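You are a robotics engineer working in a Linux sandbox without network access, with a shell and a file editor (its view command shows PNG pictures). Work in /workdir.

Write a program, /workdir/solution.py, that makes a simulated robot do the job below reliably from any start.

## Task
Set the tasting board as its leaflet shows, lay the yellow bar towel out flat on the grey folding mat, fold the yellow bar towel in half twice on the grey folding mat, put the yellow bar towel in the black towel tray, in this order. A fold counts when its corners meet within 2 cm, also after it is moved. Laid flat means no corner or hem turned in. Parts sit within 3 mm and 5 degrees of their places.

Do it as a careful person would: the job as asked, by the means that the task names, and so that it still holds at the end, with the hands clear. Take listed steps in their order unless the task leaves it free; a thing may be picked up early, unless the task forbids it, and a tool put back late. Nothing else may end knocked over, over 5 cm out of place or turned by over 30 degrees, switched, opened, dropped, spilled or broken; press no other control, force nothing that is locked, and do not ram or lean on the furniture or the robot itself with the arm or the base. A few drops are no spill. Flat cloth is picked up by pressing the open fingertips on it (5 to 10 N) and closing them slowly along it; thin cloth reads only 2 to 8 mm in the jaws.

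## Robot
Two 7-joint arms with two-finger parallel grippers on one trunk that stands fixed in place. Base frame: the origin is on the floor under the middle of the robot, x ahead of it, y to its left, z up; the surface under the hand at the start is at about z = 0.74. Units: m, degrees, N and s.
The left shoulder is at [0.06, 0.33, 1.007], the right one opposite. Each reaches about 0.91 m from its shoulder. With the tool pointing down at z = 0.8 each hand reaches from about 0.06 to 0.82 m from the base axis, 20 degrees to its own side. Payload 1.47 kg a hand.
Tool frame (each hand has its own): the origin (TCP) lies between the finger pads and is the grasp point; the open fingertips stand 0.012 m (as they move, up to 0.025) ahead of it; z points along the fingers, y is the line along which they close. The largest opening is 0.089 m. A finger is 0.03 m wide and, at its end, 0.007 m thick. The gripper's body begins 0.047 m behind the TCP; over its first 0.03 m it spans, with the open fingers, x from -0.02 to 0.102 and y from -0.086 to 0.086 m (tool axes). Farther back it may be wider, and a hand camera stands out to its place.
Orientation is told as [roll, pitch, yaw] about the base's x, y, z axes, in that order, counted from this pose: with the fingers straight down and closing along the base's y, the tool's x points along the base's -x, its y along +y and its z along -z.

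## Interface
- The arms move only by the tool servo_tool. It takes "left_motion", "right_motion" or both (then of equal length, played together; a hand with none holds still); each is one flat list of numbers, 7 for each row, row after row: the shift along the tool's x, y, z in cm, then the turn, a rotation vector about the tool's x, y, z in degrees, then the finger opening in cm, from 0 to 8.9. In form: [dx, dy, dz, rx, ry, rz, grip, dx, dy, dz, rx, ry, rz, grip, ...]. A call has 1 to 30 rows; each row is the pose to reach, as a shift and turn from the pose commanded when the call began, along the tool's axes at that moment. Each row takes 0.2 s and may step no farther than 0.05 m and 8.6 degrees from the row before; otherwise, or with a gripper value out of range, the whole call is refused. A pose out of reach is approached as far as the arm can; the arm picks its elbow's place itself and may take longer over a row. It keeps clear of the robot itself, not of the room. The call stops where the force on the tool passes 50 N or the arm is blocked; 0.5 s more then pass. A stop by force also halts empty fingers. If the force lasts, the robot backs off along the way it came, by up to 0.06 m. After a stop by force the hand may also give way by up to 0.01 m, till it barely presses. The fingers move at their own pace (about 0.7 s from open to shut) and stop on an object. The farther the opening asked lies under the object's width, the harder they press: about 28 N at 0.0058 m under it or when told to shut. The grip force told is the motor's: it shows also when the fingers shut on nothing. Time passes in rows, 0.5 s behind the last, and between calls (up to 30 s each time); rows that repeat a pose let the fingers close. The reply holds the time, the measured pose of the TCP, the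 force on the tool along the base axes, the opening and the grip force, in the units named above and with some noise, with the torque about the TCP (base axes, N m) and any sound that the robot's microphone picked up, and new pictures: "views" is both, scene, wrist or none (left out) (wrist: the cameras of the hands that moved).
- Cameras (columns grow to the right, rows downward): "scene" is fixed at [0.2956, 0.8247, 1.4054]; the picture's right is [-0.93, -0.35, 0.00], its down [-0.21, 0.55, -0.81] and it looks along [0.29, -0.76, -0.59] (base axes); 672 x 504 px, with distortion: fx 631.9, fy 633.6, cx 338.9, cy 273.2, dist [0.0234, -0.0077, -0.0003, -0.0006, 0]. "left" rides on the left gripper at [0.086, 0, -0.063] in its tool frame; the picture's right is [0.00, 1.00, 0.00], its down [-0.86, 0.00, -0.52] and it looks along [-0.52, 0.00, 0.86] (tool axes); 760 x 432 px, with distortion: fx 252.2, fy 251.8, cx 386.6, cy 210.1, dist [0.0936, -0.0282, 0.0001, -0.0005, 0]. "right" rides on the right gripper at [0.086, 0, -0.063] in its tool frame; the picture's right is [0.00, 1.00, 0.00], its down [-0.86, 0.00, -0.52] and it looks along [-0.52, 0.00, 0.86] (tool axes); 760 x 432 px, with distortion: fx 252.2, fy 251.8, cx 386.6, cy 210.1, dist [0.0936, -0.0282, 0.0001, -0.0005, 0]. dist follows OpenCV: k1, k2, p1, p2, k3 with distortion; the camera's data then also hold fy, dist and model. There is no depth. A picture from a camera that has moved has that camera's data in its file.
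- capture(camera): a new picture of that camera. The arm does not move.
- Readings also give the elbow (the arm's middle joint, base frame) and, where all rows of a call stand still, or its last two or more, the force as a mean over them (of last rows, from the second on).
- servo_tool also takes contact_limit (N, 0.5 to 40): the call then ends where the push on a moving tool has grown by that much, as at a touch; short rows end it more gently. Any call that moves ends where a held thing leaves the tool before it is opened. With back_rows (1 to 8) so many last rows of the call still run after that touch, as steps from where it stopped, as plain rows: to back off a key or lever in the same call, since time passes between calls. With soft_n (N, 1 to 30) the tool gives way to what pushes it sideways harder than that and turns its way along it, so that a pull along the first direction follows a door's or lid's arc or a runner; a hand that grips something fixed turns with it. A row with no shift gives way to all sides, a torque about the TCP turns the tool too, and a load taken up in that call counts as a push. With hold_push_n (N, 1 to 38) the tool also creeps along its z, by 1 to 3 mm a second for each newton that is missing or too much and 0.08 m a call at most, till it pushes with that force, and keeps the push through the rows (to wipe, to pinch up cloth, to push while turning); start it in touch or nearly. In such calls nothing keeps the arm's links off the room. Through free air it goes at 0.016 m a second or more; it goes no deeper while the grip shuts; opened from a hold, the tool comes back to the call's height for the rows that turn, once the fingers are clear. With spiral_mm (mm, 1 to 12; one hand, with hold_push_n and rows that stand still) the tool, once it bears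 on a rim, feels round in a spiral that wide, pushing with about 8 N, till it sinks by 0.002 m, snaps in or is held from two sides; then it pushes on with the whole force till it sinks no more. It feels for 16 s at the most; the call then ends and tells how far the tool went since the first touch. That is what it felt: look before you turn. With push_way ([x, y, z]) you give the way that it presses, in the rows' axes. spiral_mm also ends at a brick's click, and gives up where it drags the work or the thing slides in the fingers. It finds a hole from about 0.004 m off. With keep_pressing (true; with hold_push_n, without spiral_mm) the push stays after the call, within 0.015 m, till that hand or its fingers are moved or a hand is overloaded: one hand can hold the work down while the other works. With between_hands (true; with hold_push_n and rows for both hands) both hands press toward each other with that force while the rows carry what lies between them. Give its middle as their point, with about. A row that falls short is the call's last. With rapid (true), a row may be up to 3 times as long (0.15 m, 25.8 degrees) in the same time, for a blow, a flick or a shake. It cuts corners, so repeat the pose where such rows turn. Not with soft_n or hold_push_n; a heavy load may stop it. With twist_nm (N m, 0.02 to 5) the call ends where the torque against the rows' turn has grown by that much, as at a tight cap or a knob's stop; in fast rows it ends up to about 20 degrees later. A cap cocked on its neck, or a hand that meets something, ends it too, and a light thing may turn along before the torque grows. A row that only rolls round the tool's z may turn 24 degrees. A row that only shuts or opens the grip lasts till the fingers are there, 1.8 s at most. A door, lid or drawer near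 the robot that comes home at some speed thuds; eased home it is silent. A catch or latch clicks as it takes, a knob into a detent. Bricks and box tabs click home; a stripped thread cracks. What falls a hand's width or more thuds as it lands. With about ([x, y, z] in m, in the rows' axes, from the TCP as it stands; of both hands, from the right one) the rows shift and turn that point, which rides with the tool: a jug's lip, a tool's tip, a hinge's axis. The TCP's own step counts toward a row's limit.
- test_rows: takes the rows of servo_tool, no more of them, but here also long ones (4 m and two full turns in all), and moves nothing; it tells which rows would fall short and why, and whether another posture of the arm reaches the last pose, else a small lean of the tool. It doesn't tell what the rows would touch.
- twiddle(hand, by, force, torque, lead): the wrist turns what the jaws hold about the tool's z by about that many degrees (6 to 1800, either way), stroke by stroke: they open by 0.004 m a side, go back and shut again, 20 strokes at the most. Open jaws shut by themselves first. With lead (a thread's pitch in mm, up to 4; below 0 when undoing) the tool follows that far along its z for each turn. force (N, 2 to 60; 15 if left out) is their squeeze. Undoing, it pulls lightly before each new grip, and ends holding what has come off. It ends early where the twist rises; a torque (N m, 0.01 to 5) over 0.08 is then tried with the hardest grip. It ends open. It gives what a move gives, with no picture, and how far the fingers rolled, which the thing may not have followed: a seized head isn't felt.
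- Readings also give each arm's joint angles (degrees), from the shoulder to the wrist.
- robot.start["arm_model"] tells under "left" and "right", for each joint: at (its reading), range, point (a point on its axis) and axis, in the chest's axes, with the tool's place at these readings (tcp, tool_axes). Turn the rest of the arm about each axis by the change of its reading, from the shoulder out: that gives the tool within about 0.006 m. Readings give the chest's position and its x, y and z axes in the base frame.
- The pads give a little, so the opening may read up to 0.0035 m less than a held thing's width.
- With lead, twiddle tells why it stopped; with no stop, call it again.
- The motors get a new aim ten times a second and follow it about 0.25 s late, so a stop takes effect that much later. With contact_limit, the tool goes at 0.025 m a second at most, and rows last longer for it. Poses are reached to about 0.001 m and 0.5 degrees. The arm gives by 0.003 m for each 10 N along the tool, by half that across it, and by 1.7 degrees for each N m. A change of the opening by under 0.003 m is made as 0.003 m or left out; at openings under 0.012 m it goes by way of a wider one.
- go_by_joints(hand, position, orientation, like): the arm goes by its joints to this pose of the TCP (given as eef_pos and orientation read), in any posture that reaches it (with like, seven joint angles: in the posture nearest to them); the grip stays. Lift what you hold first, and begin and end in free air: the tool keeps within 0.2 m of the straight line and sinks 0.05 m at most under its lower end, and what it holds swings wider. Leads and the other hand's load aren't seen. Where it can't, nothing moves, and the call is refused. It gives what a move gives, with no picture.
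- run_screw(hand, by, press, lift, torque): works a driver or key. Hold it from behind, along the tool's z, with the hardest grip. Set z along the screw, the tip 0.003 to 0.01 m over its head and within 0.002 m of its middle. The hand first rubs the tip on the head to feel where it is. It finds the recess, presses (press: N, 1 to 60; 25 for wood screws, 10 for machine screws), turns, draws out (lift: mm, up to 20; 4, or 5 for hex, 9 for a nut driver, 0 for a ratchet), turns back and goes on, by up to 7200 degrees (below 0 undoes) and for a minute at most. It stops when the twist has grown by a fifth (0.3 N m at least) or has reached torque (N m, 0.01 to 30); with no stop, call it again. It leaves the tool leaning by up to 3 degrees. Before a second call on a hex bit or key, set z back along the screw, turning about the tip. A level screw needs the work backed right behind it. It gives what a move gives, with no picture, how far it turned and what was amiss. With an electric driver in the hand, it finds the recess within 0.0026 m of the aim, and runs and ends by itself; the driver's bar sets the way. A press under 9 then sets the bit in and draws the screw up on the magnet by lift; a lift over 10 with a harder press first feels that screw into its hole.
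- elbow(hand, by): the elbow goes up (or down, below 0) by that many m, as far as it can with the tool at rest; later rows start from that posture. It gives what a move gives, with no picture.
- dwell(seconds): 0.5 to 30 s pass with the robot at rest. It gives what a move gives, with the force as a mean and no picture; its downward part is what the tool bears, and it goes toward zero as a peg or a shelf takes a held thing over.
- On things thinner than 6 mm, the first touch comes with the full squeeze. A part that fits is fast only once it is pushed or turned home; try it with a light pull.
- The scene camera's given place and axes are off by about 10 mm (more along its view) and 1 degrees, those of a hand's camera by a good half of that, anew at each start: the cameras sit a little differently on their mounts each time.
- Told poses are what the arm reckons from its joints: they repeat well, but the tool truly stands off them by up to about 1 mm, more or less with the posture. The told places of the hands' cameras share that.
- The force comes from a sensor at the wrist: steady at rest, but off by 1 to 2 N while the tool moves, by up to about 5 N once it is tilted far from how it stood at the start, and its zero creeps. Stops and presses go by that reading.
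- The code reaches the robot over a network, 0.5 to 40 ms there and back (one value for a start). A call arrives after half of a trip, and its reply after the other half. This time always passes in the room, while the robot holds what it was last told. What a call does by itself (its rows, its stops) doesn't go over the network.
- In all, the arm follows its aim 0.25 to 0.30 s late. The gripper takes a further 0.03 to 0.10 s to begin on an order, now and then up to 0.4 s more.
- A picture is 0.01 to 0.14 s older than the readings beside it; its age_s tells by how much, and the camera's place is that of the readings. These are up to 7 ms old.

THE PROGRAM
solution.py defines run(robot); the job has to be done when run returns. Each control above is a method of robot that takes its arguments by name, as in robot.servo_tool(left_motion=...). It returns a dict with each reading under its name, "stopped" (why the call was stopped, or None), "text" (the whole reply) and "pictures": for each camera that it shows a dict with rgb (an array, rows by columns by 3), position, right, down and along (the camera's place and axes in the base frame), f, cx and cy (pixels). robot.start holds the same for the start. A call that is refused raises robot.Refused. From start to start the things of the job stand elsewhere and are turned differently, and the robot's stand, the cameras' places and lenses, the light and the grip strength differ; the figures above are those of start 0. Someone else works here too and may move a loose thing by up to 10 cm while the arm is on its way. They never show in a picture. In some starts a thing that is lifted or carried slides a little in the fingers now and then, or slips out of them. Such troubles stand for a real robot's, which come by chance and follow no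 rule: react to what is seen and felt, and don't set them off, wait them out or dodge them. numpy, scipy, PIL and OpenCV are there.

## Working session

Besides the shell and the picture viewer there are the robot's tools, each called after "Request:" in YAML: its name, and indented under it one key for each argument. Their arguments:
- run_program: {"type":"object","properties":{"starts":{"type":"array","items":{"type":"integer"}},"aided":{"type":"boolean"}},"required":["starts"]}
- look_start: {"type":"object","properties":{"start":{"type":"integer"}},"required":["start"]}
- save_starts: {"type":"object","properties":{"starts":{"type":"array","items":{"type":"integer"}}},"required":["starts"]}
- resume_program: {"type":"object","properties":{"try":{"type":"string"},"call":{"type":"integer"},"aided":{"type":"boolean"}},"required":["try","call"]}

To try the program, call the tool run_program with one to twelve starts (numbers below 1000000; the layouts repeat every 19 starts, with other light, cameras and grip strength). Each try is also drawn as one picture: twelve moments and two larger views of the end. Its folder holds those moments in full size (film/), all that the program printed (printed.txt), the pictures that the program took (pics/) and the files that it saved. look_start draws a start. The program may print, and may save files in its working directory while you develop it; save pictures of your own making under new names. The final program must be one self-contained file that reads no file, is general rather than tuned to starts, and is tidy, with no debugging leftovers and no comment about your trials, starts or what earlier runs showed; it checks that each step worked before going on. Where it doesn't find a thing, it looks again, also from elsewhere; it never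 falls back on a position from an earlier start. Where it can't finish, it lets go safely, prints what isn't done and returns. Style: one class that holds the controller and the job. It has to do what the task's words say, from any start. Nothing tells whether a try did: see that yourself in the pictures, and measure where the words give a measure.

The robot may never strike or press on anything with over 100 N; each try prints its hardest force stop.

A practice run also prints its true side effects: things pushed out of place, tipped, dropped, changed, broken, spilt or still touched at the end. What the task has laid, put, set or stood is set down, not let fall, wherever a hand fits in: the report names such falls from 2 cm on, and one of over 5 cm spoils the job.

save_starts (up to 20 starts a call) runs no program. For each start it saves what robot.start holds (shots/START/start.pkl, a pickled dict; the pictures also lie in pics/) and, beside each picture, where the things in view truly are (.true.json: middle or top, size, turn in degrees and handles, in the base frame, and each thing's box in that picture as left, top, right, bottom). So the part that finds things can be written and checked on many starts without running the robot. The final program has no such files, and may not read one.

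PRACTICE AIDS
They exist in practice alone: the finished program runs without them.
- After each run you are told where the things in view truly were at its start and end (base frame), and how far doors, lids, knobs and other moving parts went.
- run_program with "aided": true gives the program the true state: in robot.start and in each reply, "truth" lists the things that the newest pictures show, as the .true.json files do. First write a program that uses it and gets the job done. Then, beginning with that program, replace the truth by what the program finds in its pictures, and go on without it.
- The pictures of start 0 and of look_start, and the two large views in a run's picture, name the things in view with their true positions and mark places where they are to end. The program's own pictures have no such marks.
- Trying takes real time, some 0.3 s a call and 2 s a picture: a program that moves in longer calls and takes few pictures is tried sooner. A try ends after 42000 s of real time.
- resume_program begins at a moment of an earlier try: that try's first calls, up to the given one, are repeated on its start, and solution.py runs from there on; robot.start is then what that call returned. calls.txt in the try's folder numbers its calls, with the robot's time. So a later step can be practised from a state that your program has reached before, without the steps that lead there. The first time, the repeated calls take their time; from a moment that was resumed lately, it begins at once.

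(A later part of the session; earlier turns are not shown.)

```bash
cd /workdir && wc -l src/*.py && cat src/00_head.py src/10_things.py src/20_arms.py
```

```text
  152 src/00_head.py
  118 src/10_things.py
  128 src/20_arms.py
  256 src/30_see.py
  345 src/40_board.py
  167 src/50_cloth.py
  323 src/60_towel.py
  229 src/70_fold.py
   12 src/90_run.py
 1730 total
"""Set the tasting board, then lay out, fold and stow the bar towel."""
import itertools

import cv2
import numpy as np
from numpy.linalg import norm
from scipy import ndimage
from scipy.spatial.transform import Rotation

LEFT, RIGHT = 'left', 'right'
HANDS = (LEFT, RIGHT)
SIDE = {LEFT: 1, RIGHT: -1}
SHOULDER = {hand: np.array([0.06, 0.33 * SIDE[hand]]) for hand in HANDS}
TABLE = 0.74
OPEN = 0.089
REACH = 0.705   # How far from its shoulder a hand works on the table.
PLAY = 0.017    # How much wider than a part the fingers open to pass it.


Mishap = RuntimeError


def vec(*values):
    return np.array(values, float)


def unit(heading):
    return vec(np.cos(np.radians(heading)), np.sin(np.radians(heading)))


def heading(v):
    return float(np.degrees(np.arctan2(v[1], v[0])))


def wrap(angle, period=360):
    return (angle + period / 2) % period - period / 2


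def diagonal(corner):
    """The heading from a corner of the towel into the cloth."""
    return corner['long'] + wrap(corner['short'] - corner['long']) / 2


def ramp(x, zero, one):
    return np.clip((x - zero) / (one - zero), 0, 1)


def frame(xy, yaw=0.0, z=TABLE):
    """4 x 4 pose of an upright thing."""
    pose = np.eye(4)
    pose[:3, :3] = Rotation.from_euler('z', yaw, degrees=True).as_matrix()
    pose[:3, 3] = xy[0], xy[1], z
    return pose


def carry(pose, points):
    return np.asarray(points) @ pose[:3, :3].T + pose[:3, 3]


def circle(radius, z, x=0.0, y=0.0):
    turn = np.linspace(0, 2 * np.pi, 33)
    return np.stack([x + radius * np.cos(turn), y + radius * np.sin(turn), np.full(33, z)], 1)


def rectangle(half_x, half_y, z, x=0.0, y=0.0):
    return np.array([(x + i * half_x, y + j * half_y, z)
                     for i, j in ((1, 1), (-1, 1), (-1, -1), (1, -1), (1, 1))])


def block(half_x, half_y, foot, top, x=0.0, y=0.0):
    return np.vstack([rectangle(half_x, half_y, z, x, y)[:4] for z in (foot, top)])


def lathe(*profile, every=1):
    return np.vstack([circle(radius, z)[:-1:every] for radius, z in profile])


def aim(xy, z, yaw, lean=(0, 0)):
    """A hand's pose: place, turn about the vertical, and the way (degrees) that the fingers lean."""
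    return vec(xy[0], xy[1], z, yaw, *lean)


def matrix(pose):
    turn = Rotation.from_rotvec([pose[5], -pose[4], 0], degrees=True) * Rotation.from_euler('z', pose[3], degrees=True)
    tool = np.eye(4)
    tool[:3, :3], tool[:3, 3] = turn.as_matrix() * (-1, 1, -1), pose[:3]
    return tool


def unmatrix(tool, near):
    """The hand's pose for a 4 x 4 tool pose, with the yaw nearest to the given one."""
    lean = unit(heading(tool[:2, 2])) * np.degrees(np.arccos(np.clip(-tool[2, 2], -1, 1)))
    upright = Rotation.from_rotvec([-lean[1], lean[0], 0], degrees=True).apply(-tool[:3, 0])
    return aim(tool[:2, 3], tool[2, 3], near + wrap(heading(upright) - near), lean)


REST = {hand: aim((0.3, 0.45 * SIDE[hand]), 1.05, 200 * SIDE[hand]) for hand in HANDS}


def easy_yaw(hand, xy):
    """The middle of the wrist's range over this place; it turns 170 degrees to either side."""
    return heading(vec(*xy[:2]) - SHOULDER[hand]) + 180 * SIDE[hand]


def tip_length(width):
    return float(np.interp(width, *FINGERTIP))


def beside(corner, along, across, up):
    """A point by its distances from a corner of the towel: along the long edge, across, and over the table."""
    return vec(*corner['tip'] + along * unit(corner['long']) + across * unit(corner['short']), TABLE + up)


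def tipped(point, yaw, lean, width=0):
    """The hand's pose that has the middle between its fingertips at a point."""
    return aim(point, point[2], yaw, lean) - (*matrix(aim((0, 0), 0, yaw, lean))[:3, 2] * tip_length(width), 0, 0, 0)


def clasping(hand, point, inward, fold):
    """The hand's pose that holds cloth by its faces, given the ways from the hem inward and to the folded edge.

    The fingers come in aslant from the side of the fold.
    """
    cos, sin = unit(35)
    x, z = -cos * fold - sin * inward, cos * inward - sin * fold
    tool = np.eye(4)
    tool[:3] = np.c_[x, np.cross(z, x), z, point - z * tip_length(0)]
    return unmatrix(tool, easy_yaw(hand, point))


def hanging(corner, along, up, swing):
    """The right hand's pose that holds the hems over the place of an open corner, swung by some degrees toward the cloth.

    As long as the cloth hangs, its middle is under the fingers.
    """
    cos, sin = unit(swing)
    across = np.interp(up, (0.04, 0.12), (CLASP[1], BREADTH / 4))
    return clasping(RIGHT, beside(corner, along, across, up), vec(*sin * unit(corner['long']), -cos),
                    vec(*unit(corner['short']), 0))


def stretching(hand, xy):
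    """The lean that lets a hand reach a place on the table."""
    out = vec(*xy[:2]) - SHOULDER[hand]
    return unit(heading(out)) * np.interp(norm(out), (0.68, REACH, 0.785, 0.83, 0.865), (0, 3, 20, 32, 44))


def opposite(corner):
    """The other corner at the same end of the folded towel."""
    return {'tip': beside(corner, 0, BREADTH / 2, 0)[:2], 'long': corner['long'], 'short': corner['short'] + 180}


def spots(colour, weight, points):
    """A clue to a thing: this colour is seen at these points of it (or not, with a weight below 0)."""
    return colour, weight, np.array(list(points), float)


def grid(xs, ys, *zs):
    return itertools.product(xs, ys, zs)


def border(half_x, half_y, z):
    """Points along the sides of a rectangle."""
    shares = np.linspace(-0.9, 0.9, 15)
    return [*grid((-half_x, half_x), shares * half_y, z), *grid(shares * half_x, (-half_y, half_y), z)]


# How far the fingertips stand ahead of the tool's origin, by opening.
FINGERTIP = (0, 0.02, 0.03, 0.04, 0.05, 0.07, OPEN), (0.0245, 0.0255, 0.0254, 0.0246, 0.0233, 0.019, 0.0125)
# Hue, its spread, and the least saturation.
HUES = {'orange': (14, 8, 0.38), 'green': (133, 33, 0.2), 'purple': (277, 24, 0.25), 'wood': (38, 16, 0.2)}
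PARTS_AREA = (0.12, 0.84), (-0.30, 0.64)

MAT = {
    'solids': [], 'lines': [rectangle(0.17, 0.245, 0)], 'step': 0.01, 'turns': range(-45, 46, 3),
    'area': ((0.1, 0.8), (-0.65, 0.35)), 'cell': 0.005,
    'clues': [spots('blue', -1, border(0.162, 0.237, 0)), spots('blue', 1, border(0.178, 0.253, 0))]}
TRAY = {
    'solids': [], 'lines': [rectangle(0.1, 0.135, 0.025)], 'step': 0.01, 'turns': range(-90, 90, 4),
    'area': ((0.3, 1.0), (-0.1, 0.7)), 'cell': 0.005,
    'clues': [spots('dark', 0.5, border(0.088, 0.123, 0.012)), spots('blue', -1, border(0.092, 0.127, 0.02)),
              spots('blue', 0.7, border(0.112, 0.147, 0.012))]}

# The board's x runs toward the shaker's end and its y toward the signs' slots.
COLUMNS = {'orange': -0.0885, 'green': -0.0225, 'purple': 0.0435}
CUP_ROW, SIGN_ROW, SHAKER_SEAT = -0.0188, 0.0362, (0.1055, 0.0273)
BOARD = {
    'solids': [], 'step': 0.005, 'turns': range(0, 180, 5), 'area': PARTS_AREA, 'cell': 0.0025,
    'lines': [line for x in COLUMNS.values() for line in (
        circle(0.022, 0.019, x, CUP_ROW), circle(0.0256, 0.019, x, CUP_ROW),
        rectangle(0.0187, 0.0089, 0.019, x, SIGN_ROW))]
    + [circle(0.0143, 0.024, *SHAKER_SEAT), circle(0.0183, 0.024, *SHAKER_SEAT),
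       rectangle(0.105, 0.016, 0.019, -0.0225, 0.0365),
       np.c_[[-0.1275, -0.1275, 0.1275, 0.1275], [0.02, -0.0525, -0.0525, 0.0525], [0.011] * 4]],
    'clues': [spots('wood', 1, grid(np.arange(-0.12, 0.121, 0.01), np.arange(-0.045, 0.046, 0.01), 0.015)),
              spots('wood', -0.7, grid(np.arange(-0.12, 0.121, 0.01), (-0.065, 0.065), 0.015)),
              spots('wood', -0.3, grid((-0.14, 0.14), np.arange(-0.045, 0.046, 0.01), 0.015))]}
# A part's origin is the middle of its foot. hold: how high on it the fingertips come.
# floor: the height of its seat over the table; rim: the seat's depth.
# clues find it standing, body in any pose. waists: heights at which it is taken
# when it lies, with its width there; depth: how far the fingertips then pass its axis.
SIGN = {
    'solids': [block(0.0178, 0.0079, 0, 0.016), block(0.0118, 0.0038, 0.016, 0.054),
               block(0.0248, 0.0039, 0.054, 0.08)],
    'lines': [rectangle(0.0248, 0.0039, 0.08), rectangle(0.0178, 0.0079, 0.016)],
    'step': 0.0025, 'turns': range(0, 180, 10), 'area': PARTS_AREA, 'cell': 0.0025,
    'height': 0.08, 'width': 0.008, 'hold': 0.057, 'floor': 0.009, 'rim': 0.01,
    'waists': [(0.067, 0.0496), (0.035, 0.0236), (0.008, 0.0356)], 'depth': 0.007,
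    'clues': [spots('own', 0.35, grid(np.arange(-0.02, 0.021, 0.005), [0], 0.076)),
              spots('own', 0.35, grid(np.arange(-0.02, 0.021, 0.005), [0], 0.058)),
              spots('own', 0.3, grid((-0.008, 0, 0.008), [0], 0.034)),
              spots('own', -0.3, grid((-0.023, 0.023), [0], 0.034)),
              spots('own', -0.3, grid((-0.01, 0, 0.01), (-0.014, 0.014), 0.058))],
    'body': [spots('own', 0.4, grid((-0.021, -0.007, 0.007, 0.021), [0], 0.058, 0.076)),
             spots('own', 0.25, grid((-0.008, 0.008), [0], 0.022, 0.034, 0.046)),
             spots('own', 0.35, block(0.014, 0.004, 0.004, 0.012)),
             spots('own', -0.3, grid((-0.02, 0.02), [0], 0.025, 0.035, 0.045)),
             spots('own', -0.15, grid((-0.012, 0.012), [0], -0.007, 0.086)),
             spots('own', -0.15, grid((-0.03, 0.03), [0], 0.008, 0.067)),
             spots('own', -0.2, grid((-0.008, 0.008), (-0.014, 0.014), 0.03, 0.07))]}
CUP = {
    'solids': [lathe((0.0197, 0), (0.0197, 0.009)), lathe((0.0197, 0.009), (0.0252, 0.02), (0.026, 0.052))],
    'lines': [circle(0.0231, 0.052)], 'step': 0.003, 'turns': [0], 'area': PARTS_AREA, 'cell': 0.0025,
    'height': 0.052, 'width': 0.052, 'hold': 0.037, 'floor': 0.012, 'rim': 0.007,
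    'waists': [(0.032, 0.05), (0.015, 0.047)], 'depth': 0.016,
    'clues': [spots('own', 0.7, circle(0.0245, 0.052)), spots('own', 0.3, circle(0.021, 0.025)),
              spots('white', 0.3, circle(0.016, 0.052)), spots('own', -0.6, circle(0.012, 0.052))],
    'body': [spots('own', 0.9, lathe((0.017, 0.003), (0.021, 0.018), (0.022, 0.034), (0.0245, 0.049), every=4)),
             spots('own', -0.6, lathe((0.012, -0.006), (0.026, 0), (0.03, 0.025), (0.031, 0.054), every=4)),
             spots('white', 0.15, lathe((0.013, 0.05), every=4)), spots('own', -0.15, lathe((0.013, 0.056), every=4))]}
SHAKER = {
    'solids': [lathe((0.0127, 0), (0.0132, 0.054), (0.0102, 0.058))],
    'lines': [circle(0.0102, 0.058)], 'step': 0.003, 'turns': [0], 'area': PARTS_AREA, 'cell': 0.0025,
    'height': 0.058, 'width': 0.026, 'hold': 0.034, 'floor': 0.012, 'rim': 0.012,
    'waists': [(0.034, 0.026), (0.015, 0.026)], 'depth': 0.012,
    'clues': [spots('white', 0.3, circle(0.005, 0.058)), spots('white', 0.3, circle(0.005, 0.02)),
              spots('edge', 0.6, circle(0.0105, 0.058)), spots('edge', -0.4, circle(0.003, 0.058)),
              spots('white', -0.2, circle(0.022, 0.058))],
    'body': [spots('pale', 1, lathe((0.009, 0.004), (0.009, 0.022), (0.009, 0.04), every=4)),
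             spots('pale', -0.8, lathe((0.009, -0.006), (0.02, 0.004), (0.02, 0.022), (0.02, 0.04), every=4)),
             spots('pale', -0.2, lathe((0.011, 0.051), every=4)),
             spots('edge', 0.3, lathe((0.011, 0.051), (0.009, 0.058), every=4))]}
# The leaflet's order of work: name -> shape, colour and place on the board.
PARTS = {**{f'{colour} sign': (SIGN, colour, (x, SIGN_ROW)) for colour, x in COLUMNS.items()},
         **{f'{colour} cup': (CUP, colour, (x, CUP_ROW)) for colour, x in COLUMNS.items()},
         'shaker': (SHAKER, 'white', SHAKER_SEAT)}



# The towel's stripes run along its long side.
LENGTH, BREADTH, PITCH = 0.41, 0.27, 0.0394
FOLD_X = 0.36           # How far ahead the first fold comes to lie, so that both hands can work at its ends.
TRAIL = 0.107           # The folded towel follows the hand like a trailer of this length.
NIP = 0.026             # How far inside its hems the folded towel is pinned.
CLASP = 0.034, 0.055    # Where the folded towel is held by its faces: how far from the hems and from the fold.
TOWEL_AREA, CELL = ((0.1, 1.0), (-0.7, 0.6)), 0.002
# What lies around a corner of the towel: a map, its mean that counts as wrong and as right, and the lines
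# whose greatest mean counts: from, to, and how far across the stripes, all from the end of the outermost stripe.
CORNER = [('stripe', 0.4, 0.9, 0.004, 0.03, [0]),
          ('stripe', 0.2, 0.7, 0.03, 0.06, [-0.003, 0.003]),
          ('stripe', 0.3, 0.8, 0.007, 0.045, [PITCH - 0.002, PITCH + 0.002]),
          ('stripe', -0.8, 0.6, 0.01, 0.03, 2 * PITCH + vec(-0.005, 0, 0.005)),
          ('stripe', 0.5, 0.1, 0, 0.05, PITCH / 2 + vec(-0.004, 0.004)),
          ('stripe', 0.6, 0.15, 0.002, 0.04, [-0.011]),
          ('stripe', 0.6, 0.1, -0.009, -0.003, [0]),
          ('stripe', 0.6, 0.2, -0.02, -0.008, [PITCH]),
          ('stripe', 0.8, 0.45, 0.005, 0.05, np.arange(-0.052, -0.025, 0.004)),
          ('cloth', 0.4, 0.8, 0.004, 0.05, [-0.009]),
          ('cloth', -0.5, 0.8, 0.055, 0.085, [0]),
          ('cloth', 0.6, 0.9, 0.01, 0.07, [0.06])]
class Job:
    """The arms' controller, the eyes and the steps of the job. A step that fails raises RuntimeError."""

    def __init__(self, robot):
        self.robot = robot
        self.reading = robot.start
        self.grip = {hand: self.width(hand) for hand in HANDS}
        self.told = {hand: unmatrix(self.tool(hand), self.wrist_yaw(hand)) for hand in HANDS}
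        self.mount = {hand: np.zeros(6) for hand in HANDS}
        self.dice = np.random.default_rng(0)
        self.board = self.mat = self.tray = None
        self.parts = {}
        self.held = None
        self.laid_corners = []

    # ------------------------------------------------------------------ arms

    def tool(self, hand):
        tool = np.eye(4)
        turn = Rotation.from_euler('xyz', self.reading[hand + '_orientation'], degrees=True)
        tool[:3, :3], tool[:3, 3] = turn.as_matrix() * (-1, 1, -1), self.reading[hand + '_eef_pos']
        return tool

    def wrist_yaw(self, hand):
        """Roughly the hand's yaw, counted through whole turns as the last joint stands."""
        return easy_yaw(hand, self.reading[hand + '_eef_pos']) + SIDE[hand] * self.reading[hand + '_joint angles'][6]

    def pose(self, hand):
        return unmatrix(self.tool(hand), self.told[hand][3])

    def shifted(self, hand, xy=(0, 0), up=0.0):
        return self.told[hand] + (*xy, up, 0, 0, 0)

    def width(self, hand):
        return self.reading[hand + '_width']

    @staticmethod
    def rows(origin, steps):
        """The controller's rows for (pose, opening) steps."""
        rows = []
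        for pose, width in steps:
            step = np.linalg.inv(matrix(origin)) @ matrix(pose)
            turn = Rotation.from_matrix(step[:3, :3]).as_rotvec(degrees=True)
            rows += [*step[:3, 3] * 100, *turn, np.clip(width * 100, 0, 8.9)]
        return [float(number) for number in rows]

    def play(self, steps, **options):
        """Run each hand's steps, all hands together. Returns whether they ran to their end."""
        for first in range(0, min(map(len, steps.values())), 30):
            batch = {hand: steps[hand][first:first + 30] for hand in steps}
            motions = {hand + '_motion': self.rows(self.told[hand], batch[hand]) for hand in steps}
            self.reading = self.robot.servo_tool(**motions, **options)
            ended = self.reading['stopped'] or 'out of reach' in self.reading['text']
            for hand in steps:
                goal, self.grip[hand] = batch[hand][-1]
                self.told[hand][3] = min((pose for pose, _ in batch[hand][::-1]),
                                         key=lambda pose: norm(matrix(pose) - self.tool(hand)))[3]
                error = self.pose(hand) - goal
                self.told[hand] = goal + error * (1 if ended or options or norm(error[:3]) > 0.003 else 0.3)
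            if ended:
                return False
        return True

    def steps(self, ways, pace=0.04, rest=0, ease=True):
        """Even steps from where the hands are through their waypoints, which they pass together."""
        knots = {hand: np.array([self.told[hand], *way]) for hand, way in ways.items()}
        legs = np.diff(list(knots.values()), axis=1)
        cost = np.maximum(norm(legs[..., :3], axis=2) / pace, norm(legs[..., 3:], axis=2) / 7.5).max(0) + 1e-6
        marks = np.r_[0, np.cumsum(cost)]
        speed = np.ones(int(np.ceil(marks[-1])))
        if ease and len(speed) > 1:
            speed = np.r_[0.25, 0.6, speed[2:], 0.75, 0.45, 0.15]
        times = np.r_[np.cumsum(speed) / speed.sum(), np.ones(rest)] * marks[-1]
        return {hand: [(pose, self.grip[hand]) for pose in np.stack([np.interp(times, marks, k) for k in way.T], 1)]
                for hand, way in knots.items()}

    def move(self, ways, pace=0.04, rest=0, grip=None):
        if grip is not None:
            self.grip.update(dict.fromkeys(ways, grip))
        return self.play(self.steps(ways, pace, rest))

    def go(self, hand, *way, **options):
        return self.move({hand: way or [self.told[hand]]}, **options)

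    def feel(self, hand, pose, force, pace=0.004):
        """Go toward a pose until something is touched. Returns whether it was."""
        self.play(self.steps({hand: [pose]}, pace, ease=False), contact_limit=force)
        return bool(self.reading['stopped'])

    def reaches(self, hand, *way):
        """Whether the hand can follow this way from where it is."""
        steps = self.steps({hand: way}, ease=False)[hand]
        steps = steps[::-1][::len(steps) // 30 + 1][::-1]
        reply = self.robot.test_rows(**{hand + '_motion': self.rows(self.told[hand], steps)})
        return 'would fall short' not in reply['text']

    def travel(self, goals, clear=0.93, grip=None):
        """Rise to a height that is clear of everything, cross over, and come down on the goals."""
        def high(hand, pose):
            far = norm(pose[:2] - SHOULDER[hand]) > 0.66
            return pose if pose[2] >= clear else aim(pose, clear, pose[3], pose[4:] * far)

        if self.move({hand: [high(hand, self.told[hand]), high(hand, goal), goal] for hand, goal in goals.items()},
                     rest=1, grip=grip):
            return True
        if self.reading['stopped']:
            return False
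        for hand, goal in goals.items():
            if norm(self.pose(hand) - goal) > 8 or norm(self.pose(hand)[:3] - goal[:3]) > 0.02:
                self.untangle(hand, goal[3])
                self.go(hand, high(hand, goal), goal, rest=1)
        return all(norm(self.pose(hand)[:3] - goal[:3]) < 0.005 for hand, goal in goals.items())

    def untangle(self, hand, yaw):
        """Draw a hand that has fallen short toward its shoulder, and give its arm an easy posture."""
        way = heading(self.told[hand][:2] - SHOULDER[hand])
        xy = SHOULDER[hand] + 0.42 * unit(way)
        near = 0.8 * self.told[hand][:2] + 0.2 * xy
        self.go(hand, aim(near, max(self.told[hand][2], 0.9), self.told[hand][3]), aim(xy, 1.02, self.told[hand][3]))
        yaw = easy_yaw(hand, xy) + np.clip(yaw - easy_yaw(hand, xy), -150, 150)
        if self.pose(hand)[2] > 0.95:
            like = -way * SIDE[hand], -17, 0, 120, 0, 75, (yaw - easy_yaw(hand, xy)) * SIDE[hand]
            try:
                self.reading = self.robot.go_by_joints(hand=hand, position=[*map(float, xy), 1.02],
                                                       orientation=[0, 0, float(wrap(yaw))], like=list(map(float, like)))
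            except self.robot.Refused:
                return
            self.told[hand] = unmatrix(self.tool(hand), self.wrist_yaw(hand))
```

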